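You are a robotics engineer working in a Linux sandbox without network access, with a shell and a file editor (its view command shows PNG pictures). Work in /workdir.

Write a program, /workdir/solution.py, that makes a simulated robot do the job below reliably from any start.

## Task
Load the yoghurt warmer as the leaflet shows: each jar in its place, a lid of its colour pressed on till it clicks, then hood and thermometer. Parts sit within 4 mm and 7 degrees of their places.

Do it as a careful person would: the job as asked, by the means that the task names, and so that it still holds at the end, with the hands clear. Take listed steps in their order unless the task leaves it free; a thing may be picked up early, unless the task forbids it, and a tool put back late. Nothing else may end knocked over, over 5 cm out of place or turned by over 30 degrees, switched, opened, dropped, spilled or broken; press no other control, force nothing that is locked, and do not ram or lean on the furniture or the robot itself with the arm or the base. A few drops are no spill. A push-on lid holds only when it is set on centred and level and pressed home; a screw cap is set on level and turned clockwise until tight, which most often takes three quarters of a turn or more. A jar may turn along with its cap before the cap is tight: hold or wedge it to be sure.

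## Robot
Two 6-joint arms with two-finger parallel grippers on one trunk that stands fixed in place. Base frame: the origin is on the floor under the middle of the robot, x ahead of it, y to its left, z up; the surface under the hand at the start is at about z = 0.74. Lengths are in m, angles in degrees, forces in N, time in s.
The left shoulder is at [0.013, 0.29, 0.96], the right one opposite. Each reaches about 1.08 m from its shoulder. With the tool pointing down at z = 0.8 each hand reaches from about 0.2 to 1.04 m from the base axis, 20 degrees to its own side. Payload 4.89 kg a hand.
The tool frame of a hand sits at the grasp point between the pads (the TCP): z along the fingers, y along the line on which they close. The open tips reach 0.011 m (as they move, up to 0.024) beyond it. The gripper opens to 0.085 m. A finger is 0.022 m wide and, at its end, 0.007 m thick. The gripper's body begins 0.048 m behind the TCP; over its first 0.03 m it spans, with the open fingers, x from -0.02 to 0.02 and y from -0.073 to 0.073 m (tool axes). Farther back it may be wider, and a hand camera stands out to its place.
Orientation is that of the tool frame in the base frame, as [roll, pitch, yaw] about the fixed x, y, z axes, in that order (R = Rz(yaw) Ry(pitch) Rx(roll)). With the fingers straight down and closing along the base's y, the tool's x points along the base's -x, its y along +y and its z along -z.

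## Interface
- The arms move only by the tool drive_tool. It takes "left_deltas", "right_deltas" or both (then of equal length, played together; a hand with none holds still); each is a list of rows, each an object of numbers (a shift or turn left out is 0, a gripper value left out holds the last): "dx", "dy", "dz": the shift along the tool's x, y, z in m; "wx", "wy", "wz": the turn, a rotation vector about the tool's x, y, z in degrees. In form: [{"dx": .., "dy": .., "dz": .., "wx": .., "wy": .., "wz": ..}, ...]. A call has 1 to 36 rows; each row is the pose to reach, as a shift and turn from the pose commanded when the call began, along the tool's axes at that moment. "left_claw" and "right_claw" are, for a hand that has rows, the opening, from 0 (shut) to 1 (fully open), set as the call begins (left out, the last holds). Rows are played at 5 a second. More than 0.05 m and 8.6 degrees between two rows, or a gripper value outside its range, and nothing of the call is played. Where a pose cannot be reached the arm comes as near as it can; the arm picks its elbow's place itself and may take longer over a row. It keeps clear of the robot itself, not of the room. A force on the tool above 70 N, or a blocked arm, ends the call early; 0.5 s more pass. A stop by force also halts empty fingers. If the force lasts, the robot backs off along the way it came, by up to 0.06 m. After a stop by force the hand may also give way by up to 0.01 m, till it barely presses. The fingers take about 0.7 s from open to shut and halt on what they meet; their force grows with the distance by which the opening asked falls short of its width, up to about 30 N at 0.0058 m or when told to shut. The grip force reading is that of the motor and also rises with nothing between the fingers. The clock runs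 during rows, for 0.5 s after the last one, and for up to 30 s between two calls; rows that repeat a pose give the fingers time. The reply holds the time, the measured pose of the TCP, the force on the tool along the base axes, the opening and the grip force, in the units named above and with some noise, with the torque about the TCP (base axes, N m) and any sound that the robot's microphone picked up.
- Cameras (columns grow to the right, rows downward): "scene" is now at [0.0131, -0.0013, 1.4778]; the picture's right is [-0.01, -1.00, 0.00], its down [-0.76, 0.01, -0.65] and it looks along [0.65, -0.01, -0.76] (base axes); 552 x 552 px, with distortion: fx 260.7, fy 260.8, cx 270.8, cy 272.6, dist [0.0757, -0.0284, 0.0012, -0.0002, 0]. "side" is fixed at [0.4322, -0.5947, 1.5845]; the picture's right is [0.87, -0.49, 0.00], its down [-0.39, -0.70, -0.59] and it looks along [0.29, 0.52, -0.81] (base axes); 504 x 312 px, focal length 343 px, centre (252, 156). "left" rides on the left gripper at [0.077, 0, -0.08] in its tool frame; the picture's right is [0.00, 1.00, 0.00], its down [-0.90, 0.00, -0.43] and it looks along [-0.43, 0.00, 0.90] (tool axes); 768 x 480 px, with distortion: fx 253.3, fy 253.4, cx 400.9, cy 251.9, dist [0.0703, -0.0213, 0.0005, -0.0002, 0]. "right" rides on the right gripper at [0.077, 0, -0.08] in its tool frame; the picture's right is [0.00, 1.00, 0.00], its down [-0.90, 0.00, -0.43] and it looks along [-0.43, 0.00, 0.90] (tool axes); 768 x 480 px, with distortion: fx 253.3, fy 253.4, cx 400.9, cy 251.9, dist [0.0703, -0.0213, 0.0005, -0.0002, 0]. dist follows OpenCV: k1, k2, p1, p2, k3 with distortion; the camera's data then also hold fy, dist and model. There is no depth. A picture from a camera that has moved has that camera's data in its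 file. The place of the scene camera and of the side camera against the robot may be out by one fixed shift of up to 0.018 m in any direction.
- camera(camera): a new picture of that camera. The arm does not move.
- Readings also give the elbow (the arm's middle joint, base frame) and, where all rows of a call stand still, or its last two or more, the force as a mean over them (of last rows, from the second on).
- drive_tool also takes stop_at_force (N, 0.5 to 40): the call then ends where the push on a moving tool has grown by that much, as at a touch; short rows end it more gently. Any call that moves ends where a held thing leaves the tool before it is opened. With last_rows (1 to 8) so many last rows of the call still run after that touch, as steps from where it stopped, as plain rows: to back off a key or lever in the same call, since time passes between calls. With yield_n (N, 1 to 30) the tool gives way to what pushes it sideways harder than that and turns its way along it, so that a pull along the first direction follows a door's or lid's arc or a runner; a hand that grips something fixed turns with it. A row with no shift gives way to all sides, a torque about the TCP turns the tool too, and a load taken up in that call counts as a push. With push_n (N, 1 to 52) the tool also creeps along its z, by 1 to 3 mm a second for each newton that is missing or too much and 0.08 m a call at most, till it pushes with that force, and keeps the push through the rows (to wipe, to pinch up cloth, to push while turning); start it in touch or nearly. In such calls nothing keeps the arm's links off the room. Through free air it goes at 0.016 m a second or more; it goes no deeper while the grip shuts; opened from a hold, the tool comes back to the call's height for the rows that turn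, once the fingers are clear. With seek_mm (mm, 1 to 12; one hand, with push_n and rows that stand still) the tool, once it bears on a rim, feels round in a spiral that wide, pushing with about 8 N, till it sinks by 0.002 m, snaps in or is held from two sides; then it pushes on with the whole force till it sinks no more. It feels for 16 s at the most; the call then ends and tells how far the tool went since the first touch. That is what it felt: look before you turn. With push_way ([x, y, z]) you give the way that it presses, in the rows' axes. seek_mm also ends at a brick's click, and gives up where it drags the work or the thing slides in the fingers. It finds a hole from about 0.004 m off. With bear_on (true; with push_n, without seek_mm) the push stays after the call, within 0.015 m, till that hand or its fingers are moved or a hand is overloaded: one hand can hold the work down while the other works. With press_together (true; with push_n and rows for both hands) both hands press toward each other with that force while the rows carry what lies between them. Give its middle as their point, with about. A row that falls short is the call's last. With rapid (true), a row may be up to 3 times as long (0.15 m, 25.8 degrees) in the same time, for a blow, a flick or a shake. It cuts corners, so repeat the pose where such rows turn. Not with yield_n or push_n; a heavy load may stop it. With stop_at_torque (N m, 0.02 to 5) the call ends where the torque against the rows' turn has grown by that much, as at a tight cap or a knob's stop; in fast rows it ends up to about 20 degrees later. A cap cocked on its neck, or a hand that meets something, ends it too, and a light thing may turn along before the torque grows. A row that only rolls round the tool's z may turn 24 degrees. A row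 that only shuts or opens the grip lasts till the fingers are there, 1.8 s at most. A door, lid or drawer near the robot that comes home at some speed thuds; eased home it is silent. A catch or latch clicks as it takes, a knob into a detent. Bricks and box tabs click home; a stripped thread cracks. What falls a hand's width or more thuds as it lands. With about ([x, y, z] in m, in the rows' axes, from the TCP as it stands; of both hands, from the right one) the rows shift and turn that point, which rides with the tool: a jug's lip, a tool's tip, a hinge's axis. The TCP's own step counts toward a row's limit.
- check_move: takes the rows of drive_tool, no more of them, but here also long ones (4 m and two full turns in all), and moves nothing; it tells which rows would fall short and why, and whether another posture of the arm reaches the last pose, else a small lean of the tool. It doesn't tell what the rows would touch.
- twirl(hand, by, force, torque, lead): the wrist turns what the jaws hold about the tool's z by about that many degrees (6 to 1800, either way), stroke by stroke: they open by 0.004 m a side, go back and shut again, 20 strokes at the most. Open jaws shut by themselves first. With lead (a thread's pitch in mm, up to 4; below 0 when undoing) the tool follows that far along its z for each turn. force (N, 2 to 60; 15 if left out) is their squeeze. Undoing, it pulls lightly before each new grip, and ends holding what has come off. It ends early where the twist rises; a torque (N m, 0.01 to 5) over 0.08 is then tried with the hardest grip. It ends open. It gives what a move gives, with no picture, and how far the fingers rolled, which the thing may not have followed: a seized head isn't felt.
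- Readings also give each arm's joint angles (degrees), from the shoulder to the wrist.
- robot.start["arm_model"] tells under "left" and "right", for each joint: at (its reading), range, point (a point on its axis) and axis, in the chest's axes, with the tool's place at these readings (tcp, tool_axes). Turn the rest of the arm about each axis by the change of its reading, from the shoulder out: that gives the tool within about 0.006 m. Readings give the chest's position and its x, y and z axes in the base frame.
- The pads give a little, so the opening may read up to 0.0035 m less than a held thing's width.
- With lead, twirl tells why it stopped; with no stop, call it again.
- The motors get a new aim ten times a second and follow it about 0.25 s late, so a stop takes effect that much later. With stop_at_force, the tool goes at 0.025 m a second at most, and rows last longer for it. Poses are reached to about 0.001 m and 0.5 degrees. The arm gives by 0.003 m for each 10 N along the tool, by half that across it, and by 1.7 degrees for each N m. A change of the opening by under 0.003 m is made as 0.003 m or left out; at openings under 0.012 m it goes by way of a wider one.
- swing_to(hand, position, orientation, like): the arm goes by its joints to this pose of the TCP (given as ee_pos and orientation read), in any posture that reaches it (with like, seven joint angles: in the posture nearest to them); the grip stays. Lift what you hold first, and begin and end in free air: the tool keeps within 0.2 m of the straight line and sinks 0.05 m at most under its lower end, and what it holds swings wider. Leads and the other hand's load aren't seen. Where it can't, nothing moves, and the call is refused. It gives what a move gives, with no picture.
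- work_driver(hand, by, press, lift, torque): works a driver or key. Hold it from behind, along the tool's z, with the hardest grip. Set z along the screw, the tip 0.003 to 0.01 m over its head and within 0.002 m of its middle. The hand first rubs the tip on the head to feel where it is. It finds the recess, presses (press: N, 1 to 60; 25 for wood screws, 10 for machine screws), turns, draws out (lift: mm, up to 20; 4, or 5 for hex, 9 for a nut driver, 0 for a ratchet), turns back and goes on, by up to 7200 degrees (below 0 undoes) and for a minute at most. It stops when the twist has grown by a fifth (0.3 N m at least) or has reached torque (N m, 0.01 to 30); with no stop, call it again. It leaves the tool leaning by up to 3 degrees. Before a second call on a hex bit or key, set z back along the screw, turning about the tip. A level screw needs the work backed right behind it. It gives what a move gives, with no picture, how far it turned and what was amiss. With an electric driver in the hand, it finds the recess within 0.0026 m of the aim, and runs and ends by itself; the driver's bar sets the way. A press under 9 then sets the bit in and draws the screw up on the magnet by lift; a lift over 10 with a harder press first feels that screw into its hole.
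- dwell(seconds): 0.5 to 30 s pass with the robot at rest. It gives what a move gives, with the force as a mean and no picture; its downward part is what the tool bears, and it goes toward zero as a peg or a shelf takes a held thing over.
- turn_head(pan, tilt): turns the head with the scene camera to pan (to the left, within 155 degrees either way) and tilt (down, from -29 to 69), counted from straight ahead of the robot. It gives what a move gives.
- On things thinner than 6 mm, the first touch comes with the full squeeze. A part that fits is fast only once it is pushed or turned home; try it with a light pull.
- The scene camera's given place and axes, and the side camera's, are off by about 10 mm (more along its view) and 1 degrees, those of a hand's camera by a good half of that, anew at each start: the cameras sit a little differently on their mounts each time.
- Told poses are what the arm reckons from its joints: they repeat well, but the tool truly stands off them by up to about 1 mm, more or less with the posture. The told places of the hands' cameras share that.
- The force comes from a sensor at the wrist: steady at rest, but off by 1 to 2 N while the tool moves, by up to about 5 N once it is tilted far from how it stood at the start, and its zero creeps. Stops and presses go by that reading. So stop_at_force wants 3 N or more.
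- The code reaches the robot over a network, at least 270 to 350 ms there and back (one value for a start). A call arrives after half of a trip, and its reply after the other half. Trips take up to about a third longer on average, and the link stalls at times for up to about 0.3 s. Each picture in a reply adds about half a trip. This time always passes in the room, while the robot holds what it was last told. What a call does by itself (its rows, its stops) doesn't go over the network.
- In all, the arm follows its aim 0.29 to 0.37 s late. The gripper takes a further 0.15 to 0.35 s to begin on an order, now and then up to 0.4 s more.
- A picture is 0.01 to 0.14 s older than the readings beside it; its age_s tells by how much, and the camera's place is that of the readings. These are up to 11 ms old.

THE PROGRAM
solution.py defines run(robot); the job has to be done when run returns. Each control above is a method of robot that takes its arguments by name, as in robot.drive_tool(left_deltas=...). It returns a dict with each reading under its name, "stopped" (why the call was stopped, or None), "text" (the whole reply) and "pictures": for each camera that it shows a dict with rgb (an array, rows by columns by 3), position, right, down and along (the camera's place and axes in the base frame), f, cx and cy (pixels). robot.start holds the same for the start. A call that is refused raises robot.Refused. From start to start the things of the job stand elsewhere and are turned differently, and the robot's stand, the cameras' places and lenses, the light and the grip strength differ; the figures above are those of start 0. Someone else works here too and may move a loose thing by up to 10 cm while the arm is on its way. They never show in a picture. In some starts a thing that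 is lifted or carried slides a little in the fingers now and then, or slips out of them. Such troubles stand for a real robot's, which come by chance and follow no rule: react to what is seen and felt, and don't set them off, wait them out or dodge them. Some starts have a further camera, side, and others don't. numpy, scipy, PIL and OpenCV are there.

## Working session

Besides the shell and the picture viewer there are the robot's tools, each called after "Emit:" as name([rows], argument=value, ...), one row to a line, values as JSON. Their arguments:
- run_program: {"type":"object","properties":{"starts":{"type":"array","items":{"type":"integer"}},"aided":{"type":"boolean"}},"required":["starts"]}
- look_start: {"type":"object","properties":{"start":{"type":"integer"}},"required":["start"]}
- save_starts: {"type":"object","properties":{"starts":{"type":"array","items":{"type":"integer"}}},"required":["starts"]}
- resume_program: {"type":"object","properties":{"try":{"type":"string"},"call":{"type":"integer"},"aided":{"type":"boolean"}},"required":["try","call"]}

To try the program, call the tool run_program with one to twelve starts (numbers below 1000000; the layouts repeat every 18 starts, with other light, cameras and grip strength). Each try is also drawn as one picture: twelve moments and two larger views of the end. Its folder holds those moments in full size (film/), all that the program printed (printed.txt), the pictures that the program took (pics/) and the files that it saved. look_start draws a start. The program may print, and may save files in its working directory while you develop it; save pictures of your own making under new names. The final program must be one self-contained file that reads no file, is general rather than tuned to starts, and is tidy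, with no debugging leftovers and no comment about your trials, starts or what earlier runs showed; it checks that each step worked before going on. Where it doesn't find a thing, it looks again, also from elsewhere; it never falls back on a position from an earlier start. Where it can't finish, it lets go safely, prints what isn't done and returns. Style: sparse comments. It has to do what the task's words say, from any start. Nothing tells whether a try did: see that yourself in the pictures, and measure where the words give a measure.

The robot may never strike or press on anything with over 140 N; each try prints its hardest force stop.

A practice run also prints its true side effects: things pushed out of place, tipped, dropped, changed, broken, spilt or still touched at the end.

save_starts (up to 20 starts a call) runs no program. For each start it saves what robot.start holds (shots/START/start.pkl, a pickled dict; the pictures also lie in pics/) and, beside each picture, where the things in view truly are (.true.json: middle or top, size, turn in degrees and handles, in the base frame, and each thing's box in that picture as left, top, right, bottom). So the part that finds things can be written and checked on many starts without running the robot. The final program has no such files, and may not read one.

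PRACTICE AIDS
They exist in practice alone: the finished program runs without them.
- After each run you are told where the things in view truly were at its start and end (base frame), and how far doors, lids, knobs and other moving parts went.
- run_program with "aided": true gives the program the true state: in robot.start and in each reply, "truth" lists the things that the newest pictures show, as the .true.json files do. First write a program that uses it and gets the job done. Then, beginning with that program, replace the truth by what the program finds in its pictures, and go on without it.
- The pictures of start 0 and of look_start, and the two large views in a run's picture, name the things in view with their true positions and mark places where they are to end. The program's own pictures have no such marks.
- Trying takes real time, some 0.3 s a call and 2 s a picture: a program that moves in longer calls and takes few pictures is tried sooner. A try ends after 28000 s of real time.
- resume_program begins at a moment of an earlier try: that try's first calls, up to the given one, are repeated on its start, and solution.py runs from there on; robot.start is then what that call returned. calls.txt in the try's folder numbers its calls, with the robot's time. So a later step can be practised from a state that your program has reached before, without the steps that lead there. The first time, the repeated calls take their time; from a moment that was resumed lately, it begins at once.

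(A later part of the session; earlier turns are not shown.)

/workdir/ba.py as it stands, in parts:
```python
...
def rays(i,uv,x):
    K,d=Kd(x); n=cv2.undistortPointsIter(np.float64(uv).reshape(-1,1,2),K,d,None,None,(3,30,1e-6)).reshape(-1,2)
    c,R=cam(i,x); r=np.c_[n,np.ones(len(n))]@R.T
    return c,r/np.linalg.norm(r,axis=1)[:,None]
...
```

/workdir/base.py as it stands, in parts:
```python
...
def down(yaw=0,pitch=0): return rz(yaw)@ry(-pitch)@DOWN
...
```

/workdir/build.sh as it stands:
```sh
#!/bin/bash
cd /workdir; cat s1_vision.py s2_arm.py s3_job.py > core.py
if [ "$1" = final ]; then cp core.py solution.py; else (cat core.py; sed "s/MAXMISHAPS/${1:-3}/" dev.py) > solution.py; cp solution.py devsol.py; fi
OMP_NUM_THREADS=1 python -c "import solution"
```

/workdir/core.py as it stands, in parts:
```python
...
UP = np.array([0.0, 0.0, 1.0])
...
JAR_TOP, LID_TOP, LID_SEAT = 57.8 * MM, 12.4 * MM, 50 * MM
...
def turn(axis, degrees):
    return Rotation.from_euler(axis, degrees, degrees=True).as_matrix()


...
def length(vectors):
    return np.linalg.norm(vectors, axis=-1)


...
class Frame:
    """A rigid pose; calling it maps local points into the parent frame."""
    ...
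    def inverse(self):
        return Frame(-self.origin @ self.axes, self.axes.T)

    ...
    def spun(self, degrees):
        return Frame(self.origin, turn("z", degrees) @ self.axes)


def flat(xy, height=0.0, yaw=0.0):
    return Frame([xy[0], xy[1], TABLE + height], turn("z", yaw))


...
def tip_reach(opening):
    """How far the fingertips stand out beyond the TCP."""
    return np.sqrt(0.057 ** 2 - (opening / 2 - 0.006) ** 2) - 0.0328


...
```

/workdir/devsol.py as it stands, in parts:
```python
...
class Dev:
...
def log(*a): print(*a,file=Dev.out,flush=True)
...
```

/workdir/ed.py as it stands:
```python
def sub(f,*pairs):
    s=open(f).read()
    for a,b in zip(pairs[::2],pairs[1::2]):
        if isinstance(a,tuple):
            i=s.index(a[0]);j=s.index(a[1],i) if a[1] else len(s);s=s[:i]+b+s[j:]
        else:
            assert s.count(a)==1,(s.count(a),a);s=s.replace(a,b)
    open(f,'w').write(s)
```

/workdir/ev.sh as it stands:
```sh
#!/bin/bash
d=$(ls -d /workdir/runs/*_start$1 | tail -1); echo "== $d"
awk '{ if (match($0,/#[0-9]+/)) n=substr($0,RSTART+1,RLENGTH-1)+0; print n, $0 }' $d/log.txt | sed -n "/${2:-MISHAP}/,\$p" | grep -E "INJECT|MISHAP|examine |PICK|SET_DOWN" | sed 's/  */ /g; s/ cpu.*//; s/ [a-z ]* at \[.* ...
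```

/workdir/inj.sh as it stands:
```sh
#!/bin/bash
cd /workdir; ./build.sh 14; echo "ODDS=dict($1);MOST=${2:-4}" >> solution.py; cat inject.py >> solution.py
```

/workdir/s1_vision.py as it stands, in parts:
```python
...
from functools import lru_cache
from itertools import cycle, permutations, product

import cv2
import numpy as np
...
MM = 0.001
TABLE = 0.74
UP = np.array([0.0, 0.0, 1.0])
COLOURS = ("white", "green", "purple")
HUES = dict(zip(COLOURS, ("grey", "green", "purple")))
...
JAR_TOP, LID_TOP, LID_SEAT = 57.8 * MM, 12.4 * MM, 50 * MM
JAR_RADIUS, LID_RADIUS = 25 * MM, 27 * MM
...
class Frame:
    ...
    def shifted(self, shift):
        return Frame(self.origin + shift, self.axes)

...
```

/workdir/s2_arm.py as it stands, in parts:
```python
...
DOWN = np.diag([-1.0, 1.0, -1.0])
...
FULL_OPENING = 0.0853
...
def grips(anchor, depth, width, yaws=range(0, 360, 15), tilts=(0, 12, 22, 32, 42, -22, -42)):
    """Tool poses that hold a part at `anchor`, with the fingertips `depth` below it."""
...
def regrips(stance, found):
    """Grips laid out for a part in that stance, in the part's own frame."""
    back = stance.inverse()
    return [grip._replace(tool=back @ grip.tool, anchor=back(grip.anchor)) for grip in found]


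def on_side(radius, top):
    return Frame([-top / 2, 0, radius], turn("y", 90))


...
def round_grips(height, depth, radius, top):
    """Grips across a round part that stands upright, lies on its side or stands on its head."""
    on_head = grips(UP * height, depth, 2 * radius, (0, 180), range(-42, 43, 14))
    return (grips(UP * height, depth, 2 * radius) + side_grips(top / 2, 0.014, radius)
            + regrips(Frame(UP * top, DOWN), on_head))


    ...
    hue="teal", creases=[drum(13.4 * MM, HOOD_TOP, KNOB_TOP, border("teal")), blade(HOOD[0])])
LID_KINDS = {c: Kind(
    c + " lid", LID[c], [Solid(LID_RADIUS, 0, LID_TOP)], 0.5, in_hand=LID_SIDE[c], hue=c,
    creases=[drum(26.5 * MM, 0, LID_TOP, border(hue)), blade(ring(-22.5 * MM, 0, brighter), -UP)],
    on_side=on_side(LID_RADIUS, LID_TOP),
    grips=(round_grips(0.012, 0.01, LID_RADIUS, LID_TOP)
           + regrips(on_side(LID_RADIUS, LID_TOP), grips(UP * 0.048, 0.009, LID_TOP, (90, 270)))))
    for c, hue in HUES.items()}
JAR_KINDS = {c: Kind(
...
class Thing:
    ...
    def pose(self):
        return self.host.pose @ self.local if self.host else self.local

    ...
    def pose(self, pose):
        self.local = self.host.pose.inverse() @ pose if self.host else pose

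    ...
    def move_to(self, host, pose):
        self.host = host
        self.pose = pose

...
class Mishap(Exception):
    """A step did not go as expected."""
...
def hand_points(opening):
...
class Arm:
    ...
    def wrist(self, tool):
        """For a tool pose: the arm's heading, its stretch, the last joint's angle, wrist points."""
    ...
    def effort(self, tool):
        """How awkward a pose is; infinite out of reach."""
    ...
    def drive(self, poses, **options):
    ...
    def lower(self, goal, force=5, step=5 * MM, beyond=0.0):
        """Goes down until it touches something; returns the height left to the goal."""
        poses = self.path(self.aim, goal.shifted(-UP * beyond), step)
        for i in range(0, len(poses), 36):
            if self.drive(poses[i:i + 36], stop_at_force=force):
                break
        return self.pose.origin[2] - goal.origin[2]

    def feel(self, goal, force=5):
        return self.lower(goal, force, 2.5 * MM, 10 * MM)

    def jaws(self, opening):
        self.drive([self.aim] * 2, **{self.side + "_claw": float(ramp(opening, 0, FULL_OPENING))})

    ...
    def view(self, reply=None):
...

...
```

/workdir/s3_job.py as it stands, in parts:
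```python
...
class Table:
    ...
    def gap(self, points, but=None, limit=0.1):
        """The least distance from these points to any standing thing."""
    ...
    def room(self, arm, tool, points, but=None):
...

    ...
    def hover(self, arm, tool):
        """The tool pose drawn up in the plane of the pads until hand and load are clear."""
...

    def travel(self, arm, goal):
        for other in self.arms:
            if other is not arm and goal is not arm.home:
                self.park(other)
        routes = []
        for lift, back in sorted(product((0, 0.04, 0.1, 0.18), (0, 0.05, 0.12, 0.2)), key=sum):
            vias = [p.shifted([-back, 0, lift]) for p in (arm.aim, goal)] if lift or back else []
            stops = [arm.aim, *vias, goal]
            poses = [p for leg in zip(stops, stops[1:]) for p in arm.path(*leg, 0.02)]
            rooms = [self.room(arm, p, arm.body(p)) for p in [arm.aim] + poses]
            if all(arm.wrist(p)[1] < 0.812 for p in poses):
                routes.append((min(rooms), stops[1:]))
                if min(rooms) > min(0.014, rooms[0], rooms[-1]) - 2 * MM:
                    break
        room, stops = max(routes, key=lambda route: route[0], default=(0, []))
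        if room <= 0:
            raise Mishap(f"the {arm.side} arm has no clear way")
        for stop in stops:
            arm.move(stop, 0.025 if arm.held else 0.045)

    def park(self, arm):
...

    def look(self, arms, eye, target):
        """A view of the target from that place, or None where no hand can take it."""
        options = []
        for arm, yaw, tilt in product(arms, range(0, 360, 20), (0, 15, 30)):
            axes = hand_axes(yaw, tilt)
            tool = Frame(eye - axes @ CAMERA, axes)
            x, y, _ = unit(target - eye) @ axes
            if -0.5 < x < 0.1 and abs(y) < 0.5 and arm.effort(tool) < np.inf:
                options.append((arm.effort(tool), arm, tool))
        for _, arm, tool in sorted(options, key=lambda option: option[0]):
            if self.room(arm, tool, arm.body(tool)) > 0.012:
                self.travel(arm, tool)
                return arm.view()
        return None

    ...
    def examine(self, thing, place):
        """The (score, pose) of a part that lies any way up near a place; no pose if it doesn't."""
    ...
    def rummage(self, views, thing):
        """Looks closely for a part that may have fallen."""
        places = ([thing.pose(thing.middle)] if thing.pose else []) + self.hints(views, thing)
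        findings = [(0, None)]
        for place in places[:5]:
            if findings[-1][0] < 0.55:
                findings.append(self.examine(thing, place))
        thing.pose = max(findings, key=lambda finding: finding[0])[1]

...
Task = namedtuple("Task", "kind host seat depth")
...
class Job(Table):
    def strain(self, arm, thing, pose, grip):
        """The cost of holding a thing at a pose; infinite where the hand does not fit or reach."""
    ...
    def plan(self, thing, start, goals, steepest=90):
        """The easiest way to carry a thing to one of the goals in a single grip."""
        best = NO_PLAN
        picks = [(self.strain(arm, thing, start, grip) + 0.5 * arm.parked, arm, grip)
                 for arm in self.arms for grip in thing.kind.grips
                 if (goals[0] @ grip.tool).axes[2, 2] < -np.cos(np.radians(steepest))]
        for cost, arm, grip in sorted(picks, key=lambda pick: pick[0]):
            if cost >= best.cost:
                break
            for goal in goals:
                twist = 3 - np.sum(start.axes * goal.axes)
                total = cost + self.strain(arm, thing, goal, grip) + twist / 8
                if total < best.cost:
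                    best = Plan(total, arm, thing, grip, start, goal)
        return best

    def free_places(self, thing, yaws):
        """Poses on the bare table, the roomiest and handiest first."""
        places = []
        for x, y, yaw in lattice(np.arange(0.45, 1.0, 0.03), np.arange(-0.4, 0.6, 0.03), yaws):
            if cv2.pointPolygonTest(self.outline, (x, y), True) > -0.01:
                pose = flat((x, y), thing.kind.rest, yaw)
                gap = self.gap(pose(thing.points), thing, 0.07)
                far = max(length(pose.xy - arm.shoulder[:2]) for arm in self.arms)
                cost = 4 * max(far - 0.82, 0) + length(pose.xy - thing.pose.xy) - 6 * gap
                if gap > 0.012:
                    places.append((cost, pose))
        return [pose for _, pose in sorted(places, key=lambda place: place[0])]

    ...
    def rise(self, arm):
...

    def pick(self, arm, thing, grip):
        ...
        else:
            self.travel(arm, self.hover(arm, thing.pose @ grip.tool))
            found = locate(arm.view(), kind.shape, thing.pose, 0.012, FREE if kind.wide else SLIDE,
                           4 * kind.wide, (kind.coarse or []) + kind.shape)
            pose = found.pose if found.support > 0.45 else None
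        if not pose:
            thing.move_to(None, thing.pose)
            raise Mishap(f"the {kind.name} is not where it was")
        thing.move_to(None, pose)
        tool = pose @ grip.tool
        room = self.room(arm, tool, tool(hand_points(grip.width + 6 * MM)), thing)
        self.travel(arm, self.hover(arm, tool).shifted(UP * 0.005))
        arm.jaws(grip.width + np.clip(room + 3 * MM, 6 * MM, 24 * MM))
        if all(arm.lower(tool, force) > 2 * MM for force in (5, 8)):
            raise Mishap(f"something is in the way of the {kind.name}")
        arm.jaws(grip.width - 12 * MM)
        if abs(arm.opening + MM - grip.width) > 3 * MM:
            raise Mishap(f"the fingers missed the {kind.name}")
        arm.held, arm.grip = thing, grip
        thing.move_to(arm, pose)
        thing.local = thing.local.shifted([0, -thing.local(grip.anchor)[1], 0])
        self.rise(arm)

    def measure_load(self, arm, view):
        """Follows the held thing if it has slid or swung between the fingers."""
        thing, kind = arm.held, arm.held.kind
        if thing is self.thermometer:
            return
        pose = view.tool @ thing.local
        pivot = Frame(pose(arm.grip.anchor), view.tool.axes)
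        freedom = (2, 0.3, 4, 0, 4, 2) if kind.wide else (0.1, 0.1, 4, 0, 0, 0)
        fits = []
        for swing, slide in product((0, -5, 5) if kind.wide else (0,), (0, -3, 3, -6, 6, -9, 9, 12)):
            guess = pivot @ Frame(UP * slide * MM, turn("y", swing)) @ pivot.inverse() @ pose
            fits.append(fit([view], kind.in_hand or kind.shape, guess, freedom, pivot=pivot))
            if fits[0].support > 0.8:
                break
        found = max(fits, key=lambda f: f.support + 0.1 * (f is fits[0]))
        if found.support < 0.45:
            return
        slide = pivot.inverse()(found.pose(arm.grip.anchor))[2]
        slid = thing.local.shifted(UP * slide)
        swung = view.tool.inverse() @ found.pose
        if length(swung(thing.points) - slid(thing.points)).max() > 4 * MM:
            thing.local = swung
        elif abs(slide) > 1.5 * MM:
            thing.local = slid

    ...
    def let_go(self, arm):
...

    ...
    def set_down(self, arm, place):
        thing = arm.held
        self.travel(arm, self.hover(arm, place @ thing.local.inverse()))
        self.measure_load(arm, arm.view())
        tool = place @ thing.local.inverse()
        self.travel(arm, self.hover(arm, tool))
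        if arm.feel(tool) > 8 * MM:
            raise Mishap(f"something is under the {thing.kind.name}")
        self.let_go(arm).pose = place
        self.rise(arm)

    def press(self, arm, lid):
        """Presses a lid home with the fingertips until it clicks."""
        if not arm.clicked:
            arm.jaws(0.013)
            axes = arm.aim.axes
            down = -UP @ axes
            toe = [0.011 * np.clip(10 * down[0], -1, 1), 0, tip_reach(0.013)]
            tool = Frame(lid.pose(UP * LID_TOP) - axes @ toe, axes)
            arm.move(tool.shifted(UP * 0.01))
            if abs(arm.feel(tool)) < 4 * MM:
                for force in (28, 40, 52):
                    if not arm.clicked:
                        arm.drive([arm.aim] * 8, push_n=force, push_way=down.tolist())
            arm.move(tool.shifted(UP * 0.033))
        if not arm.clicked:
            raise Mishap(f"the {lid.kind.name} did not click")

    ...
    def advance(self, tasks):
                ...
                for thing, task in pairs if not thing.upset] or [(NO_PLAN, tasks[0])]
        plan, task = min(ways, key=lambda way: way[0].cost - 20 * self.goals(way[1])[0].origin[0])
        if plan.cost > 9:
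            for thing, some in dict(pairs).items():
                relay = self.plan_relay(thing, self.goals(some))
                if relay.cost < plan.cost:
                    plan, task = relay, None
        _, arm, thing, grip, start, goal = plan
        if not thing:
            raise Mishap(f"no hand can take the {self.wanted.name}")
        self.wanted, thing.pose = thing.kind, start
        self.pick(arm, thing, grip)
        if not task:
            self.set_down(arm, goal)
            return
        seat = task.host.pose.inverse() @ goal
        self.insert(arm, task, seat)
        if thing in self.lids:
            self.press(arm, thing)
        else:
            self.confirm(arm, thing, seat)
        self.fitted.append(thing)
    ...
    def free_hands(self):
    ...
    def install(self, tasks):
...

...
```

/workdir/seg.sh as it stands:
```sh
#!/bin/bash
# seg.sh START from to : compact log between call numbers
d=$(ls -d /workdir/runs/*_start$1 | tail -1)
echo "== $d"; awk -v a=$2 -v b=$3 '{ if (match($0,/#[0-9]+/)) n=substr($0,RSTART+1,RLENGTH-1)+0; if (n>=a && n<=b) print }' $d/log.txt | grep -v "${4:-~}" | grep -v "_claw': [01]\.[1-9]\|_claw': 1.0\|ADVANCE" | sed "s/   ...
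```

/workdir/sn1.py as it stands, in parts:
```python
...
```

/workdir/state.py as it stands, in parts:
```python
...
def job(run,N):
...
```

View /workdir/v/a.png

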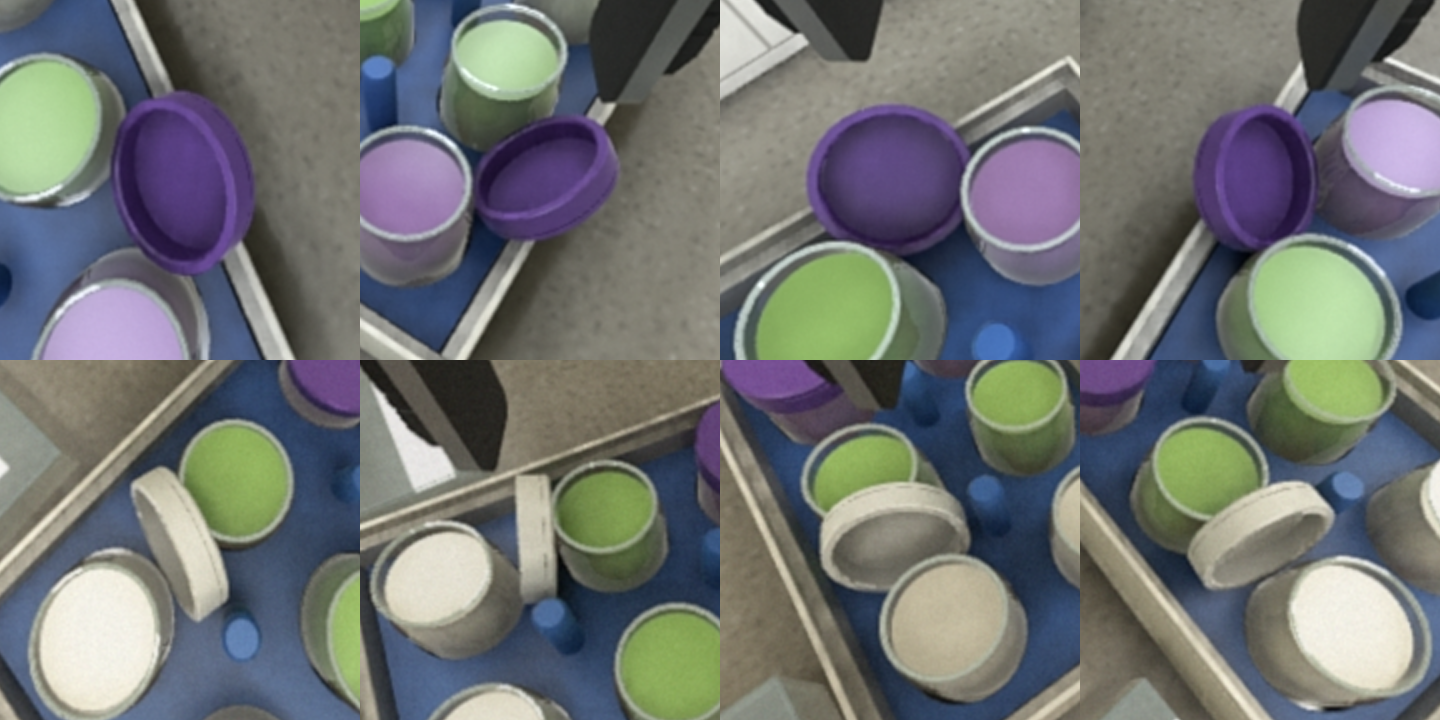

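```bash
cd /workdir && cat > t26.py <<'E'
from state import *
import sys,time
np.set_printoptions(precision=3,suppress=True)
for run,call in ((5,226),(6,357)):
    j=job('022_start%d'%run,call)
    t=[t for t in j.lids if t.pose and t.upset][0]
    print(run,t.kind.name,(j.warmer.pose.inverse()@t.pose).origin,(j.warmer.pose.inverse()@t.pose).axes[:,2])
    extra=regrips(Frame(UP*LID_TOP,DOWN),grips(UP*.012,.008,.054,range(0,360,15),(-42,-21,0,21,42)))
    for arm in j.arms:
      for G in t.kind.grips,extra:
        out=[]
        for g in G:
            tool=t.pose@g.tool;hand=tool(hand_points(g.width+.006))
            if tool.axes[2,2]<-.5: out.append((round(1e3*j.gap(hand,t),1),round(1e3*j.room(arm,tool,hand,t),1),'w%.0f l%.0f s%.2f e%.1f r%.3f'%(g.width*1e3,tool.lean,tool.axes[2,1],arm.effort(tool),arm.wrist(tool)[1])))
        print(arm.side,sorted(out)[::-1][:7])
E
OMP_NUM_THREADS=1 python t26.py 2>&1 | sed 's/np.float64//g; s/[()]//g' | grep -v Setback | tail -40
```

```text
state after call 227
state after call 358
5 purple lid [0.035 0.07  0.058] [ 0.006  0.654 -0.757]
right [7.4, -26.9, 'w12 l50 s-0.76 einf r1.052', 7.3, -28.8, 'w12 l56 s-0.76 einf r1.087', 7.3, -29.3, 'w12 l53 s0.76 einf r1.072', 7.3, -29.3, 'w12 l53 s-0.76 einf r1.072', 7.2, 7.2, 'w12 l56 s0.76 einf r0.927', 7.2, -0.3, 'w12 l53 s0.76 einf r0.961', 7.2, -0.3, 'w12 l53 s-0.76 einf r0.961']
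right [0.0, 0.0, 'w54 l60 s0.33 einf r0.665', 0.0, 0.0, 'w54 l60 s0.33 e3.2 r0.714', 0.0, 0.0, 'w54 l60 s-0.33 e3.9 r0.714', 0.0, 0.0, 'w54 l60 s-0.33 e3.0 r0.665', 0.0, 0.0, 'w54 l57 s0.46 einf r0.725', 0.0, 0.0, 'w54 l57 s0.46 einf r0.656', 0.0, 0.0, 'w54 l57 s-0.46 einf r0.725']
left [7.4, -26.9, 'w12 l50 s-0.76 einf r0.957', 7.3, -28.8, 'w12 l56 s-0.76 einf r0.916', 7.3, -29.3, 'w12 l53 s0.76 einf r0.938', 7.3, -29.3, 'w12 l53 s-0.76 einf r0.938', 7.2, 7.2, 'w12 l56 s0.76 einf r1.003', 7.2, -0.3, 'w12 l53 s0.76 einf r0.999', 7.2, -0.3, 'w12 l53 s-0.76 einf r0.999']
left [0.0, 0.0, 'w54 l57 s0.46 einf r0.616', 0.0, 0.0, 'w54 l57 s0.46 einf r0.567', 0.0, 0.0, 'w54 l57 s-0.46 einf r0.616', 0.0, 0.0, 'w54 l57 s-0.46 einf r0.567', 0.0, 0.0, 'w54 l56 s0.65 einf r0.702', 0.0, 0.0, 'w54 l56 s0.65 einf r0.589', 0.0, 0.0, 'w54 l56 s-0.65 einf r0.702']
6 white lid [-0.037  0.04   0.061] [ 0.94  -0.239 -0.242]
right [0.0, 0.0, 'w54 l56 s0.00 einf r1.008', 0.0, 0.0, 'w54 l56 s0.00 einf r1.008', 0.0, 0.0, 'w54 l48 s0.00 e2.5 r0.762', 0.0, 0.0, 'w54 l48 s-0.00 e3.4 r0.762', 0.0, 0.0, 'w54 l42 s0.00 einf r0.966', 0.0, 0.0, 'w54 l42 s0.00 einf r0.966', 0.0, 0.0, 'w54 l34 s0.00 e1.9 r0.773']
right [0.9, 0.9, 'w54 l36 s0.25 einf r0.808', 0.9, 0.9, 'w54 l36 s-0.25 einf r0.808', 0.6, 0.6, 'w54 l42 s0.49 einf r0.843', 0.6, 0.6, 'w54 l42 s-0.49 einf r0.843', 0.0, 0.0, 'w54 l60 s0.84 einf r0.902', 0.0, 0.0, 'w54 l60 s0.84 einf r0.682', 0.0, 0.0, 'w54 l60 s-0.84 einf r0.902']
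left [0.0, 0.0, 'w54 l56 s0.00 einf r0.936', 0.0, 0.0, 'w54 l56 s0.00 einf r0.936', 0.0, 0.0, 'w54 l48 s0.00 e2.4 r0.516', 0.0, 0.0, 'w54 l48 s-0.00 einf r0.516', 0.0, 0.0, 'w54 l42 s0.00 einf r0.880', 0.0, 0.0, 'w54 l42 s0.00 einf r0.880', 0.0, 0.0, 'w54 l34 s0.00 e1.7 r0.543']
left [0.9, 0.9, 'w54 l36 s0.25 einf r0.539', 0.9, 0.9, 'w54 l36 s-0.25 e1.8 r0.539', 0.6, 0.6, 'w54 l42 s0.49 einf r0.538', 0.6, 0.6, 'w54 l42 s-0.49 einf r0.538', 0.0, 0.0, 'w54 l60 s0.84 einf r0.570', 0.0, 0.0, 'w54 l60 s0.84 einf r0.543', 0.0, 0.0, 'w54 l60 s-0.84 einf r0.570']
```

```bash
cd /workdir && cat > e5.py <<'E'
from ed import sub
sub('s3_job.py',('        thing.move_to(None, pose)\n        tool = pose @ grip.tool','    def measure_load'),
'''        thing.move_to(None, pose)
        self.grasp(arm, thing, pose, grip)

    def grasp(self, arm, thing, pose, grip, slack=3 * MM):
        tool = pose @ grip.tool
        room = self.room(arm, tool, tool(hand_points(grip.width + 6 * MM)), thing)
        self.travel(arm, self.hover(arm, tool).shifted(UP * 0.005))
        arm.jaws(grip.width + np.clip(room + slack, 6 * MM, 24 * MM))
        if all(arm.lower(tool, force) > slack - MM for force in (5, 8)):
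            raise Mishap(f"something is in the way of the {thing.kind.name}")
        arm.jaws(grip.width - 12 * MM)
        if abs(arm.opening + MM - grip.width) > slack:
            raise Mishap(f"the fingers missed the {thing.kind.name}")
        arm.held, arm.grip = thing, grip
        thing.move_to(arm, pose)
        thing.local = thing.local.shifted([0, -thing.local(grip.anchor)[1], 0])
        self.rise(arm)

    def fish_out(self, lid):
        """Pinches a wedged lid by its highest edge and lays it on the table, any way up."""
        top, across = max(lid.pose(lid.points), key=UP.dot), lid.pose.axes[:, 1]
        hanging = (Frame(top + UP * 5 * MM, np.c_[-UP, across, np.cross(across, UP)])
                   @ Frame([LID_RADIUS, 0, -LID_TOP / 2]))
        picks = [(self.strain(arm, lid, hanging, grip), arm, grip)
                 for arm, grip in product(self.arms, LID_PINCHES)]
        cost, arm, grip = min(picks, key=FIRST)
        if cost == np.inf:
            raise Mishap(f"no hand can take the {lid.kind.name}")
        self.grasp(arm, lid, hanging, grip, 9 * MM)
        self.free_hands()

''',
'''        if not thing:
            raise Mishap(f"no hand can take the {self.wanted.name}")
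''','''        if not thing:
            if pairs[0][0] not in self.lids or not pairs[0][0].upset:
                raise Mishap(f"no hand can take the {self.wanted.name}")
            self.fish_out(pairs[0][0])
            return
''',
'        if arm.feel(tool) > 8 * MM:\n','        if arm.feel(tool, beyond=tool(hand_points(arm.grip.width))[:, 2].min() - TABLE) > 8 * MM:\n',
'key=lambda route: route[0]','key=FIRST','key=lambda option: option[0]','key=FIRST','key=lambda finding: finding[0]','key=FIRST','key=lambda pick: pick[0]','key=FIRST','key=lambda place: place[0]','key=FIRST')
sub('s2_arm.py','''    def feel(self, goal, force=5):
        return self.lower(goal, force, 2.5 * MM, 10 * MM)''','''    def feel(self, goal, force=5, beyond=10 * MM):
        return self.lower(goal, force, 2.5 * MM, beyond)''',
'''    grips=(round_grips(0.012, 0.01, LID_RADIUS, LID_TOP)
           + regrips(on_side(LID_RADIUS, LID_TOP), grips(UP * 0.048, 0.009, LID_TOP, (90, 270)))))
''','''    grips=round_grips(0.012, 0.01, LID_RADIUS, LID_TOP) + LID_PINCHES)
''','LID_KINDS = {','LID_PINCHES = regrips(on_side(LID_RADIUS, LID_TOP), grips(UP * 0.048, 0.009, LID_TOP, (90, 270)))\nLID_KINDS = {')
sub('s1_vision.py','from itertools import cycle, permutations, product\n','from itertools import cycle, permutations, product\nfrom operator import itemgetter\n','COLOURS = (','FIRST = itemgetter(0)\nCOLOURS = (')
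E
python e5.py; ./build.sh 8; cat > sn5.py <<'E'
def snippet(job):
    t=[t for t in job.lids+job.jars if t.pose and t.upset][0]
    job.doubtful.add(t.kind)
    jar=[j for l,j in zip(job.lids,job.jars) if l.kind is t.kind and not any(x.host is j for x in job.lids)][0]
    job.install([Task(t.kind,jar,Frame(UP*LID_SEAT),JAR_TOP-LID_SEAT)])
E
OMP_NUM_THREADS=1 python resume.py 022_start5 226 sn5.py | tail -1
```

```text
state after call 227
```

Emit:
resume_program(try="022_start5", call=226, aided=true)

```text
start 5: the program ran to its end; ended at 957 s after 144 calls; force stops 0; side effects: none; picture: runs/023_start5/film.png
truly, at the start (base frame, m): yoghurt warmer middle [0.761, 0.115, 0.765], turned -93.0 degrees; jar rack middle [0.807, 0.415, 0.769], turned -105.0 degrees; plain yoghurt jar middle [0.576, -0.205, 0.769], turned -1.0 degrees; plain yoghurt jar middle [0.657, -0.08, 0.769], turned -48.0 degrees; pandan yoghurt jar middle [0.971, -0.258, 0.769], turned -124.0 degrees; pandan yoghurt jar middle [0.889, -0.075, 0.769], turned 115.0 degrees; taro yoghurt jar middle [0.994, -0.103, 0.769], turned 23.0 degrees; taro yoghurt jar middle [0.776, -0.351, 0.769], turned 105.0 degrees; warmer hood middle [0.609, 0.441, 0.771], turned -92.0 degrees; dial thermometer middle [0.567, 0.065, 0.758], turned 91.0 degrees; jar lid middle [0.532, -0.004, 0.746], turned 104.0 degrees; jar lid middle [0.611, -0.331, 0.746], turned 10.0 degrees; jar lid middle [0.555, -0.099, 0.746], turned 54.0 degrees; jar lid middle [0.812, -0.164, 0.746], turned -160.0 degrees; jar lid middle [0.622, 0.001, 0.746], turned 96.0 degrees; jar lid middle [0.714, -0.202, 0.746], turned 71.0 degrees
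truly, at the end (base frame, m): yoghurt warmer middle [0.761, 0.116, 0.765], turned -93.0 degrees; jar rack middle [0.76, 0.117, 0.779], turned -93.0 degrees; plain yoghurt jar middle [0.801, 0.186, 0.779], turned -4.0 degrees; plain yoghurt jar middle [0.727, 0.189, 0.779], turned -66.0 degrees; pandan yoghurt jar middle [0.724, 0.119, 0.779], turned -127.0 degrees; pandan yoghurt jar middle [0.796, 0.115, 0.779], turned 95.0 degrees; taro yoghurt jar middle [0.72, 0.048, 0.779], turned 51.0 degrees; taro yoghurt jar middle [0.794, 0.044, 0.779], turned 131.0 degrees; warmer hood middle [0.609, 0.441, 0.771], turned -92.0 degrees; dial thermometer middle [0.567, 0.065, 0.758], turned 91.0 degrees; jar lid middle [0.532, -0.004, 0.746], turned 104.0 degrees; jar lid middle [0.611, -0.331, 0.746], turned 10.0 degrees; jar lid middle [0.555, -0.099, 0.746], turned 54.0 degrees; jar lid middle [0.812, -0.164, 0.746], turned -160.0 degrees; jar lid middle [0.622, 0.001, 0.746], turned 96.0 degrees; jar lid middle [0.794, 0.044, 0.805], turned 123.0 degrees
Setback: the purple lid is not where it was.
```

```bash
cd /workdir && ./seg.sh 5 1 14 '~peaks' | cut -c1-130; ./ev.sh 5 ADVANCE; OMP_NUM_THREADS=1 python resume.py 022_start6 357 sn5.py | tail -1
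```

```text
== /workdir/runs/023_start5
 #1~ t601 l [859.2 95.8 122.2] F [0.2 0.3 0.1] w85.1 
 #2~ t604 l [848.4 76.4 112. ] F [-0.4 0.3 -0.3] w85.1 
 #4 t608 l [848.5 76.5 90.4] F [-0.3 0.1 0.3] w36.3  
 #5 t610 l [848.8 76.5 90.4] F [1.7 0.3 0.2] w6.3 {'_claw': 0.0} 
 #6~ t613 l [848.5 76.1 151.3] F [ 0. 0.1 -0.8] w6.3 
FREE_HANDS
 #7~ t614 r [ 420.1 -619.9 329.4] F [-0.1 0.7 0.4] w85.1 
 #8~ t616 l [848.6 76.1 151.3] F [-0.2 0. -1. ] w6.3 
SET_DOWN left [ 683.8 -100. 767. ] y0.0 tilt90
 #9~ t620 l [689.7 -99.2 153.3] F [ 0.4 0.8 -0.1] w6.3 
 #10 pic left
 load s0.00/0.00 [ 0. -0. 0.] [0. 0. 0.] err [23.6 -0.4 -9.1] yaw 0.0 tilt 175
 #11~ t622 l [689.6 -99.2 152. ] F [-0.1 0.3 -0.5] w6.3 
 #12 t630 l [690.1 -99.8 62.1] F [-0.4 -0.1 0.1] w5.9  
 #13 t634 l [ 689.6 -100.1 31.7] F [-0.2 0.8 1. ] w5.9  touch
== /workdir/runs/023_start5
8 SET_DOWN left [ 683.8 -100. 767. ] y0.0 tilt90
15 PICK left purple lid grip(w12 lean90)
27 examine 0.81 [ 664.5 -100.1 752.4] y180.0 tilt180
27 MISHAP the purple lid is not where it was
69 examine 0.83 [ 664.3 -100. 752.4] y180.0 tilt180
80 examine 0.64 [622.4 1.7 740. ] y0.0
80 PICK right purple lid grip(w54 lean42)
91 examine 0.83 [ 664.5 -100.3 752.4] y60.0 tilt180
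96 SET_DOWN right [ 664.4 -155.6 767. ] y-135.0 tilt90
102 PICK right purple lid grip(w54 lean42)
113 examine 0.75 [ 654. -144.3 767. ] y-122.0 tilt90
118 SET_DOWN right [ 660. -130. 740.] y-150.0
124 PICK right purple lid grip(w54 lean0)
state after call 358
```

Emit:
resume_program(try="022_start6", call=357, aided=true)

```text
start 6: the program ran to its end; ended at 1283 s after 147 calls; force stops 0; side effects: none; picture: runs/024_start6/film.png
truly, at the start (base frame, m): yoghurt warmer middle [0.838, 0.126, 0.765], turned -4.0 degrees; jar rack middle [1.04, 0.402, 0.769], turned -4.0 degrees; plain yoghurt jar middle [1.078, -0.259, 0.769], turned 166.0 degrees; plain yoghurt jar middle [0.774, -0.03, 0.769], turned -108.0 degrees; pandan yoghurt jar middle [0.674, -0.293, 0.769], turned 71.0 degrees; pandan yoghurt jar middle [0.915, -0.147, 0.769], turned -64.0 degrees; taro yoghurt jar middle [0.982, -0.307, 0.769], turned -146.0 degrees; taro yoghurt jar middle [0.795, -0.157, 0.769], turned -111.0 degrees; warmer hood middle [0.722, 0.345, 0.771], turned -90.0 degrees; dial thermometer middle [0.896, -0.029, 0.758], turned -126.0 degrees; jar lid middle [0.692, -0.206, 0.746], turned 23.0 degrees; jar lid middle [0.833, -0.25, 0.746], turned -99.0 degrees; jar lid middle [0.693, -0.404, 0.746], turned 142.0 degrees; jar lid middle [0.835, -0.421, 0.746], turned 44.0 degrees; jar lid middle [0.674, -0.112, 0.746], turned -171.0 degrees; jar lid middle [0.682, -0.028, 0.746], turned -150.0 degrees
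truly, at the end (base frame, m): yoghurt warmer middle [0.838, 0.126, 0.765], turned -4.0 degrees; jar rack middle [0.838, 0.126, 0.779], turned -4.0 degrees; plain yoghurt jar middle [0.765, 0.095, 0.779], turned 176.0 degrees; plain yoghurt jar middle [0.77, 0.167, 0.779], turned -127.0 degrees; pandan yoghurt jar middle [0.841, 0.162, 0.779], turned 37.0 degrees; pandan yoghurt jar middle [0.836, 0.089, 0.779], turned -23.0 degrees; taro yoghurt jar middle [0.908, 0.084, 0.779], turned -135.0 degrees; taro yoghurt jar middle [0.913, 0.158, 0.779], turned -116.0 degrees; warmer hood middle [0.722, 0.345, 0.771], turned -90.0 degrees; dial thermometer middle [0.896, -0.029, 0.758], turned -126.0 degrees; jar lid middle [0.77, 0.167, 0.805], turned 23.0 degrees; jar lid middle [0.833, -0.25, 0.746], turned -99.0 degrees; jar lid middle [0.693, -0.404, 0.746], turned 142.0 degrees; jar lid middle [0.835, -0.421, 0.746], turned 44.0 degrees; jar lid middle [0.908, 0.084, 0.805], turned 149.0 degrees; jar lid middle [0.913, 0.158, 0.805], turned -124.0 degrees
Setback: the white lid is not where it was.
```

```bash
cd /workdir && ./seg.sh 6 1 14 '~peaks' | cut -c1-130; ./ev.sh 6 ADVANCE; cat > sn6.py <<'E'
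def snippet(job):
    t=[t for t in job.lids if t.pose and t.upset][0]
    arm=job.arms[0];job.park(job.arms[1])
    def truth():
        arm.view();c=min([x for x in Dev.truth if 'lid' in x['name']],key=lambda x:length(np.array(x['centre'])-t.pose.origin));return c
    grip=None
    for k,(extra,mode) in enumerate([(3,0),(0,1),(3,0),(0,1),(3,2),(0,1),(3,2),(0,1),(3,0),(3,2)]):
        job.strains.clear();arm.jaws(FULL_OPENING)
        place=flat((.62,-.17),0,[0,180,45,-135][k%4])@t.kind.on_side
        plans=[job.plan(t,t.pose.spun(a),[place]) for a in range(0,360,30 if t.pose.lean<1 else 360)]
        plan=min([p for p in plans if p.arm is arm],key=FIRST)
        t.pose=plan.start
        job.grasp(arm,t,plan.start,plan.grip)
        goal=place@Frame([0,0,0],turn('y',extra))
        tool=goal@t.local.inverse()
        job.travel(arm,job.hover(arm,tool))
        if mode==2: arm.lower(tool.shifted(UP*.001),5,2.5*MM)
        else: arm.feel(tool)
        if mode==1:
            way=-place.axes[:,2]
            arm.drive([arm.aim.shifted(way*3*MM*i) for i in (1,2,3,4,5,6,6,6)],push_n=8,push_way=(-UP@arm.aim.axes).tolist())
            log('EXP held',truth()['tilt'])
        job.let_go(arm).pose=place;job.rise(arm);arm.jaws(FULL_OPENING)
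        c=truth()
        log('EXP',extra,mode,'lean%.0f'%tool.lean,c['tilt'],(place.inverse()(c['centre']))*1e3)
        t.pose=job.examine(t,np.array(c['centre']))[1]
        if not t.upset:
            log('EXP upright')
E
OMP_NUM_THREADS=1 python resume.py 022_start4 417 sn6.py | tail -1
```

```text
== /workdir/runs/024_start6
 #1~ t912 l [810.9 165.8 123.5] F [0. 0.7 0.2] w85.1 
 #3 t916 l [810.4 166. 101.7] F [0.6 0.3 0.4] w31.1  
 #4 t918 l [810.5 166. 101.8] F [ 0.1 -0.2 0.9] w12.8 {'_claw': 0.0} 
 #5~ t921 l [810.4 166.1 155.7] F [-0.6 0. -0.1] w12.8 
FREE_HANDS
 #6~ t922 r [ 419.9 -619.1 329.8] F [-0.1 -0.2 0.9] w84.8 
 #7~ t923 l [810.4 166.1 155.5] F [-0.7 0.5 -0.5] w12.8 
SET_DOWN left [713.8 -70. 767. ] y0.0 tilt90
 #8~ t928 l [720.1 -69.7 156. ] F [0.2 0.5 0. ] w12.8 
 #9 pic left
 load s0.00/0.00 [0. 0. 0.] [-0. -0. -0.] err [3.1 0.2 6.8] yaw 0.0 tilt 98
 #10~ t930 l [720. -69.9 155.9] F [-0.5 0. 0.3] w12.8 
 #11 t938 l [720. -70.2 69.9] F [-0.1 0.5 0.9] w12.8  touch
 #13~ t942 l [719.7 -70.3 116.9] F [0.3 0.4 0.3] w18.4 
PLAN_RELAY white lid [24]
PICK left white lid grip(w12 lean90)
== /workdir/runs/024_start6
7 SET_DOWN left [713.8 -70. 767. ] y0.0 tilt90
13 PICK left white lid grip(w12 lean90)
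25 examine 0.80 [744.5 -70. 752.4] y180.0 tilt180
25 MISHAP the white lid is not where it was
71 examine 0.60 [ 832.4 -249.6 740. ] y0.0
81 examine 0.79 [744.7 -69.6 752.4] y180.0 tilt180
81 PICK right white lid grip(w54 lean42)
91 examine 0.79 [744.3 -69.8 752.4] y-0.0 tilt180
96 SET_DOWN right [ 694.4 -104.4 767. ] y135.0 tilt90
103 PICK right white lid grip(w54 lean42)
114 examine 0.60 [ 692. -106.9 767. ] y138.4 tilt90
119 SET_DOWN right [ 690. -100. 740.] y165.0
126 PICK left white lid grip(w54 lean0)
state after call 418
```

Emit:
resume_program(try="022_start4", call=417, aided=true)

```text
start 4: the program ran to its end; ended at 1604 s after 243 calls; force stops 0; side effects: none; picture: runs/025_start4/film.png
truly, at the start (base frame, m): yoghurt warmer middle [0.798, 0.217, 0.765], turned 97.0 degrees; jar rack middle [0.812, 0.522, 0.769], turned 76.0 degrees; plain yoghurt jar middle [0.874, -0.087, 0.769], turned 111.0 degrees; plain yoghurt jar middle [0.563, 0.134, 0.769], turned 148.0 degrees; pandan yoghurt jar middle [0.95, -0.188, 0.769], turned 99.0 degrees; pandan yoghurt jar middle [0.65, 0.114, 0.769], turned -51.0 degrees; taro yoghurt jar middle [0.647, -0.142, 0.769], turned -120.0 degrees; taro yoghurt jar middle [0.765, -0.231, 0.769], turned -32.0 degrees; warmer hood middle [0.607, 0.456, 0.771], turned -90.0 degrees; dial thermometer middle [0.559, 0.257, 0.758], turned -5.0 degrees; jar lid middle [0.557, -0.08, 0.746], turned -60.0 degrees; jar lid middle [0.661, 0.025, 0.746], turned 162.0 degrees; jar lid middle [0.862, 0.036, 0.746], turned 168.0 degrees; jar lid middle [0.595, -0.275, 0.746], turned 11.0 degrees; jar lid middle [0.562, 0.02, 0.746], turned -86.0 degrees; jar lid middle [0.759, 0.005, 0.746],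 turned -165.0 degrees
truly, at the end (base frame, m): yoghurt warmer middle [0.798, 0.217, 0.765], turned 97.0 degrees; jar rack middle [0.798, 0.217, 0.779], turned 97.0 degrees; plain yoghurt jar middle [0.77, 0.143, 0.779], turned 132.0 degrees; plain yoghurt jar middle [0.844, 0.15, 0.779], turned 155.0 degrees; pandan yoghurt jar middle [0.762, 0.213, 0.779], turned 91.0 degrees; pandan yoghurt jar middle [0.835, 0.222, 0.779], turned -44.0 degrees; taro yoghurt jar middle [0.826, 0.292, 0.779], turned -128.0 degrees; taro yoghurt jar middle [0.753, 0.284, 0.779], turned -25.0 degrees; warmer hood middle [0.607, 0.456, 0.771], turned -90.0 degrees; dial thermometer middle [0.559, 0.257, 0.758], turned -5.0 degrees; jar lid middle [0.844, 0.15, 0.805], turned -53.0 degrees; jar lid middle [0.708, 0.008, 0.746], turned -145.0 degrees; jar lid middle [0.862, 0.036, 0.746], turned 168.0 degrees; jar lid middle [0.591, -0.164, 0.746], turned -84.0 degrees; jar lid middle [0.562, 0.02, 0.746], turned -86.0 degrees; jar lid middle [0.761, 0.005, 0.746], turned -166.0 degrees
```

```bash
cd /workdir && grep -E "EXP|ush_n|MISHAP|Error" runs/025_start4/log.txt | sed 's/  */ /g' | cut -c1-220
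```

```text
EXP 3 0 lean45 180 [ 21. -16. 32.2]
 #33 t1092 r [ 655.7 -170. 33.5] F [-5.5 0. 7.5] w53.7 {'ush_n': 8, 'h_way': [-0.74, -0.0, 0.67]} 
EXP held 70
EXP 0 1 lean48 0 [ 21. -5. -35.8]
EXP upright
EXP 3 0 lean61 90 [0. 4.2 4.8]
 #83 t1214 r [ 632.7 -158.4 63. ] F [-4.4 -4. 8.1] w12.8 {'ush_n': 8, 'h_way': [0.0, 0.0, 1.0]} 
EXP held 90
EXP 0 1 lean0 90 [ 0. 1.4 -10.8]
EXP 3 2 lean3 90 [ 0. -4. 3.2]
 #133 t1342 r [ 637.3 -169.7 62.8] F [-4.2 0.4 5.2] w12.8 {'ush_n': 8, 'h_way': [0.0, -0.0, 1.0]} 
EXP held 90
EXP 0 1 lean0 90 [ 0. 1. -10.8]
EXP 3 2 lean3 90 [ 0. 14.1 3.4]
 #182 t1461 r [ 632.1 -158.2 62.8] F [-3.2 -4.2 7.6] w12.8 {'ush_n': 8, 'h_way': [0.0, 0.0, 1.0]} 
EXP held 90
EXP 0 1 lean0 90 [ 0. 7.1 -10.8]
EXP 3 0 lean3 180 [21. -2. 35.2]
EXP 3 2 lean45 180 [21. -6. 35.2]
```

```bash
cd /workdir && cat > sn6.py <<'E'
def snippet(job):
    t=[t for t in job.lids if t.pose and t.upset][0]
    arm=job.arms[0];job.park(job.arms[1])
    def truth():
        arm.view();c=min([x for x in Dev.truth if 'lid' in x['name']],key=lambda x:length(np.array(x['centre'])-t.pose.origin));return c
    t.kind.grips=[g for g in t.kind.grips if g.width>.03]
    todo=[(12,24,0),(12,24,180),(18,24,45),(18,24,-135),(8,30,90),(12,30,-90),(15,24,135)]
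    while todo:
        flipped=t.pose.axes[2,2]<-.5
        force,way_,yaw=todo.pop(0) if flipped else (0,0,0)
        job.strains.clear();arm.jaws(FULL_OPENING)
        place=flat((.62,-.17),0,yaw)@t.kind.on_side
        plans=[job.plan(t,t.pose.spun(a),[place]) for a in range(0,360,30 if t.pose.lean<1 else 360)]
        plans=[p for p in plans if p.arm is arm]
        if not plans: continue
        plan=min(plans,key=FIRST)
        t.pose=plan.start
        job.grasp(arm,t,plan.start,plan.grip)
        goal=place@Frame([0,0,0],turn('y',0 if flipped else 4))
        tool=goal@t.local.inverse()
        job.travel(arm,job.hover(arm,tool))
        arm.feel(tool)
        way=place.axes[:,2]*(-way_ if flipped else 12)*MM
        arm.drive([arm.aim.shifted(way*min(i,6)/6) for i in range(1,9)],push_n=force or 10,push_way=(-UP@arm.aim.axes).tolist())
        held=truth()['tilt']
        job.let_go(arm).pose=place;job.rise(arm);arm.jaws(FULL_OPENING)
        c=truth()
        log('EXP',force,way_,yaw,'lean%.0f cam%.1f'%(tool.lean,tool.axes[2,0]),held,c['tilt'],(place.inverse()(c['centre']))*1e3)
        if c['tilt'] in(0,180): t.pose=flat(c['centre']) if c['tilt']==0 else Frame([*c['centre'][:2],TABLE+LID_TOP],DOWN)
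        else: t.pose=job.examine(t,np.array(c['centre']))[1]
E
OMP_NUM_THREADS=1 python resume.py 022_start4 417 sn6.py | tail -1
```

```text
state after call 418
```

Emit:
resume_program(try="022_start4", call=417, aided=true)

```text
start 4: the program ran to its end; ended at 1563 s after 212 calls; force stops 0; side effects: none; picture: runs/026_start4/film.png
truly, at the start (base frame, m): yoghurt warmer middle [0.798, 0.217, 0.765], turned 97.0 degrees; jar rack middle [0.812, 0.522, 0.769], turned 76.0 degrees; plain yoghurt jar middle [0.874, -0.087, 0.769], turned 111.0 degrees; plain yoghurt jar middle [0.563, 0.134, 0.769], turned 148.0 degrees; pandan yoghurt jar middle [0.95, -0.188, 0.769], turned 99.0 degrees; pandan yoghurt jar middle [0.65, 0.114, 0.769], turned -51.0 degrees; taro yoghurt jar middle [0.647, -0.142, 0.769], turned -120.0 degrees; taro yoghurt jar middle [0.765, -0.231, 0.769], turned -32.0 degrees; warmer hood middle [0.607, 0.456, 0.771], turned -90.0 degrees; dial thermometer middle [0.559, 0.257, 0.758], turned -5.0 degrees; jar lid middle [0.557, -0.08, 0.746], turned -60.0 degrees; jar lid middle [0.661, 0.025, 0.746], turned 162.0 degrees; jar lid middle [0.862, 0.036, 0.746], turned 168.0 degrees; jar lid middle [0.595, -0.275, 0.746], turned 11.0 degrees; jar lid middle [0.562, 0.02, 0.746], turned -86.0 degrees; jar lid middle [0.759, 0.005, 0.746], turned -165.0 degrees
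truly, at the end (base frame, m): yoghurt warmer middle [0.798, 0.217, 0.765], turned 97.0 degrees; jar rack middle [0.798, 0.217, 0.779], turned 97.0 degrees; plain yoghurt jar middle [0.77, 0.143, 0.779], turned 132.0 degrees; plain yoghurt jar middle [0.844, 0.15, 0.779], turned 155.0 degrees; pandan yoghurt jar middle [0.762, 0.213, 0.779], turned 91.0 degrees; pandan yoghurt jar middle [0.835, 0.222, 0.779], turned -44.0 degrees; taro yoghurt jar middle [0.826, 0.292, 0.779], turned -128.0 degrees; taro yoghurt jar middle [0.753, 0.284, 0.779], turned -25.0 degrees; warmer hood middle [0.607, 0.456, 0.771], turned -90.0 degrees; dial thermometer middle [0.559, 0.257, 0.758], turned -5.0 degrees; jar lid middle [0.844, 0.15, 0.805], turned -53.0 degrees; jar lid middle [0.708, 0.008, 0.746], turned -145.0 degrees; jar lid middle [0.862, 0.036, 0.746], turned 168.0 degrees; jar lid middle [0.648, -0.193, 0.746], turned 12.0 degrees; jar lid middle [0.562, 0.02, 0.746], turned -86.0 degrees; jar lid middle [0.761, 0.005, 0.746], turned -166.0 degrees
```

```bash
cd /workdir && grep -E "EXP|ush_n|MISHAP|Error" runs/026_start4/log.txt | sed "s/  */ /g; s/, 'h_way[^}]*//" | cut -c1-160
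```

```text
 #10 t1033 r [ 578.9 -170.2 28.9] F [ 3. -0.5 8.5] w51.9 {'ush_n': 12} 
EXP 12 24 0 lean48 cam-0.7 54 0 [ 21. -1. -27.8]
 #26 t1073 r [ 649.9 -169.3 29.1] F [-5.3 1. 7.4] w52.8 {'ush_n': 10} 
EXP 0 0 0 lean52 cam0.8 116 180 [21. 4. 43.2]
 #41 t1114 r [ 662.4 -168.9 28. ] F [-2.2 3.4 6.3] w53.2 {'ush_n': 12} 
EXP 12 24 180 lean48 cam0.7 47 0 [ 21. 1. -28.8]
 #57 t1157 r [ 650.3 -170.3 30.6] F [-4.2 -0.7 8.5] w53.7 {'ush_n': 10} 
EXP 0 0 0 lean52 cam0.8 117 180 [21. 3. 44.2]
 #73 t1198 r [ 588.8 -200. 26.8] F [-3.2 1. 12.7] w51.9 {'ush_n': 18} 
EXP 18 24 45 lean48 cam-0.7 44 0 [ 21. 2.1 -21.4]
 #89 t1240 r [ 648.6 -169.9 29.6] F [-8.3 1. 8.9] w52.4 {'ush_n': 10} 
EXP 0 0 0 lean62 cam0.9 108 180 [21. 1. 39.2]
 #104 t1282 r [ 650. -139.2 23.7] F [-2.5 0.9 8.9] w51.7 {'ush_n': 18} 
EXP 18 24 -135 lean48 cam0.7 42 0 [ 21. -0.7 -20. ]
 #120 t1325 r [ 649.9 -170. 31.2] F [-4.1 -0.4 8.9] w53.7 {'ush_n': 10} 
EXP 0 0 0 lean52 cam0.8 117 180 [21. -3. 36.2]
 #135 t1366 r [ 620.6 -217.8 33.1] F [1.1 3.1 6.8] w52.4 {'ush_n': 8} 
EXP 8 30 90 lean48 cam0.7 86 90 [ 0. 4. -21.8]
 #160 t1428 r [ 632.4 -169.8 32.8] F [-4.6 0.3 9.3] w53.2 {'ush_n': 10} 
EXP 0 0 0 lean4 cam0.1 112 180 [21. -6. 47.2]
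 #175 t1468 r [ 621.1 -121.2 26.3] F [-2.3 -0.8 6.3] w51.9 {'ush_n': 12} 
EXP 12 30 -90 lean48 cam0.7 44 0 [ 21. 1. -26.8]
 #191 t1512 r [ 649.8 -169.3 29.6] F [-4.1 1.9 7. ] w52.8 {'ush_n': 10} 
EXP 0 0 0 lean52 cam0.8 117 180 [21. -2. 37.2]
 #206 t1553 r [ 651.5 -199.8 27.6] F [1. 2.7 8.3] w52.4 {'ush_n': 15} 
EXP 15 24 135 lean48 cam0.7 45 0 [ 21. -3.5 -29.9]
```

```bash
cd /workdir && cat > e5.py <<'E'
from ed import sub
sub('s3_job.py','''        self.let_go(arm).pose = place
        self.rise(arm)
''','''        if thing in self.lids and place.lean > 45 and arm.grip.width > LID_TOP:
            # Drawn along on its edge, a lid turns between the fingers and lies down top up.
            arm.press([arm.aim.shifted(-place.axes[:, 2] * min(i, 6) * 4 * MM)
                       for i in range(1, 9)], 15)
            place = place @ thing.kind.on_side.inverse()
        self.let_go(arm).pose = place
        self.rise(arm)
''','''            down = -UP @ axes
            toe = [0.011 * np.clip(10 * down[0], -1, 1), 0, tip_reach(0.013)]''','''            toe = [0.011 * np.clip(-10 * axes[2, 0], -1, 1), 0, tip_reach(0.013)]''',
'arm.drive([arm.aim] * 8, push_n=force, push_way=down.tolist())','arm.press([arm.aim] * 8, force)')
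sub('s2_arm.py','''    def jaws(self''','''    def press(self, poses, force):
        self.drive(poses, push_n=force, push_way=(-UP @ self.aim.axes).tolist())

    def jaws(self''','    on_side=on_side(LID_RADIUS, LID_TOP),\n','    on_side=Frame([LID_RADIUS, 0, LID_RADIUS], turn("y", 90)),\n')
E
python e5.py; ./inj.sh "rack=.15,jar=.3,lid=.6,hood=.3,thermometer=.4" 4
```

```text
(no output)
```

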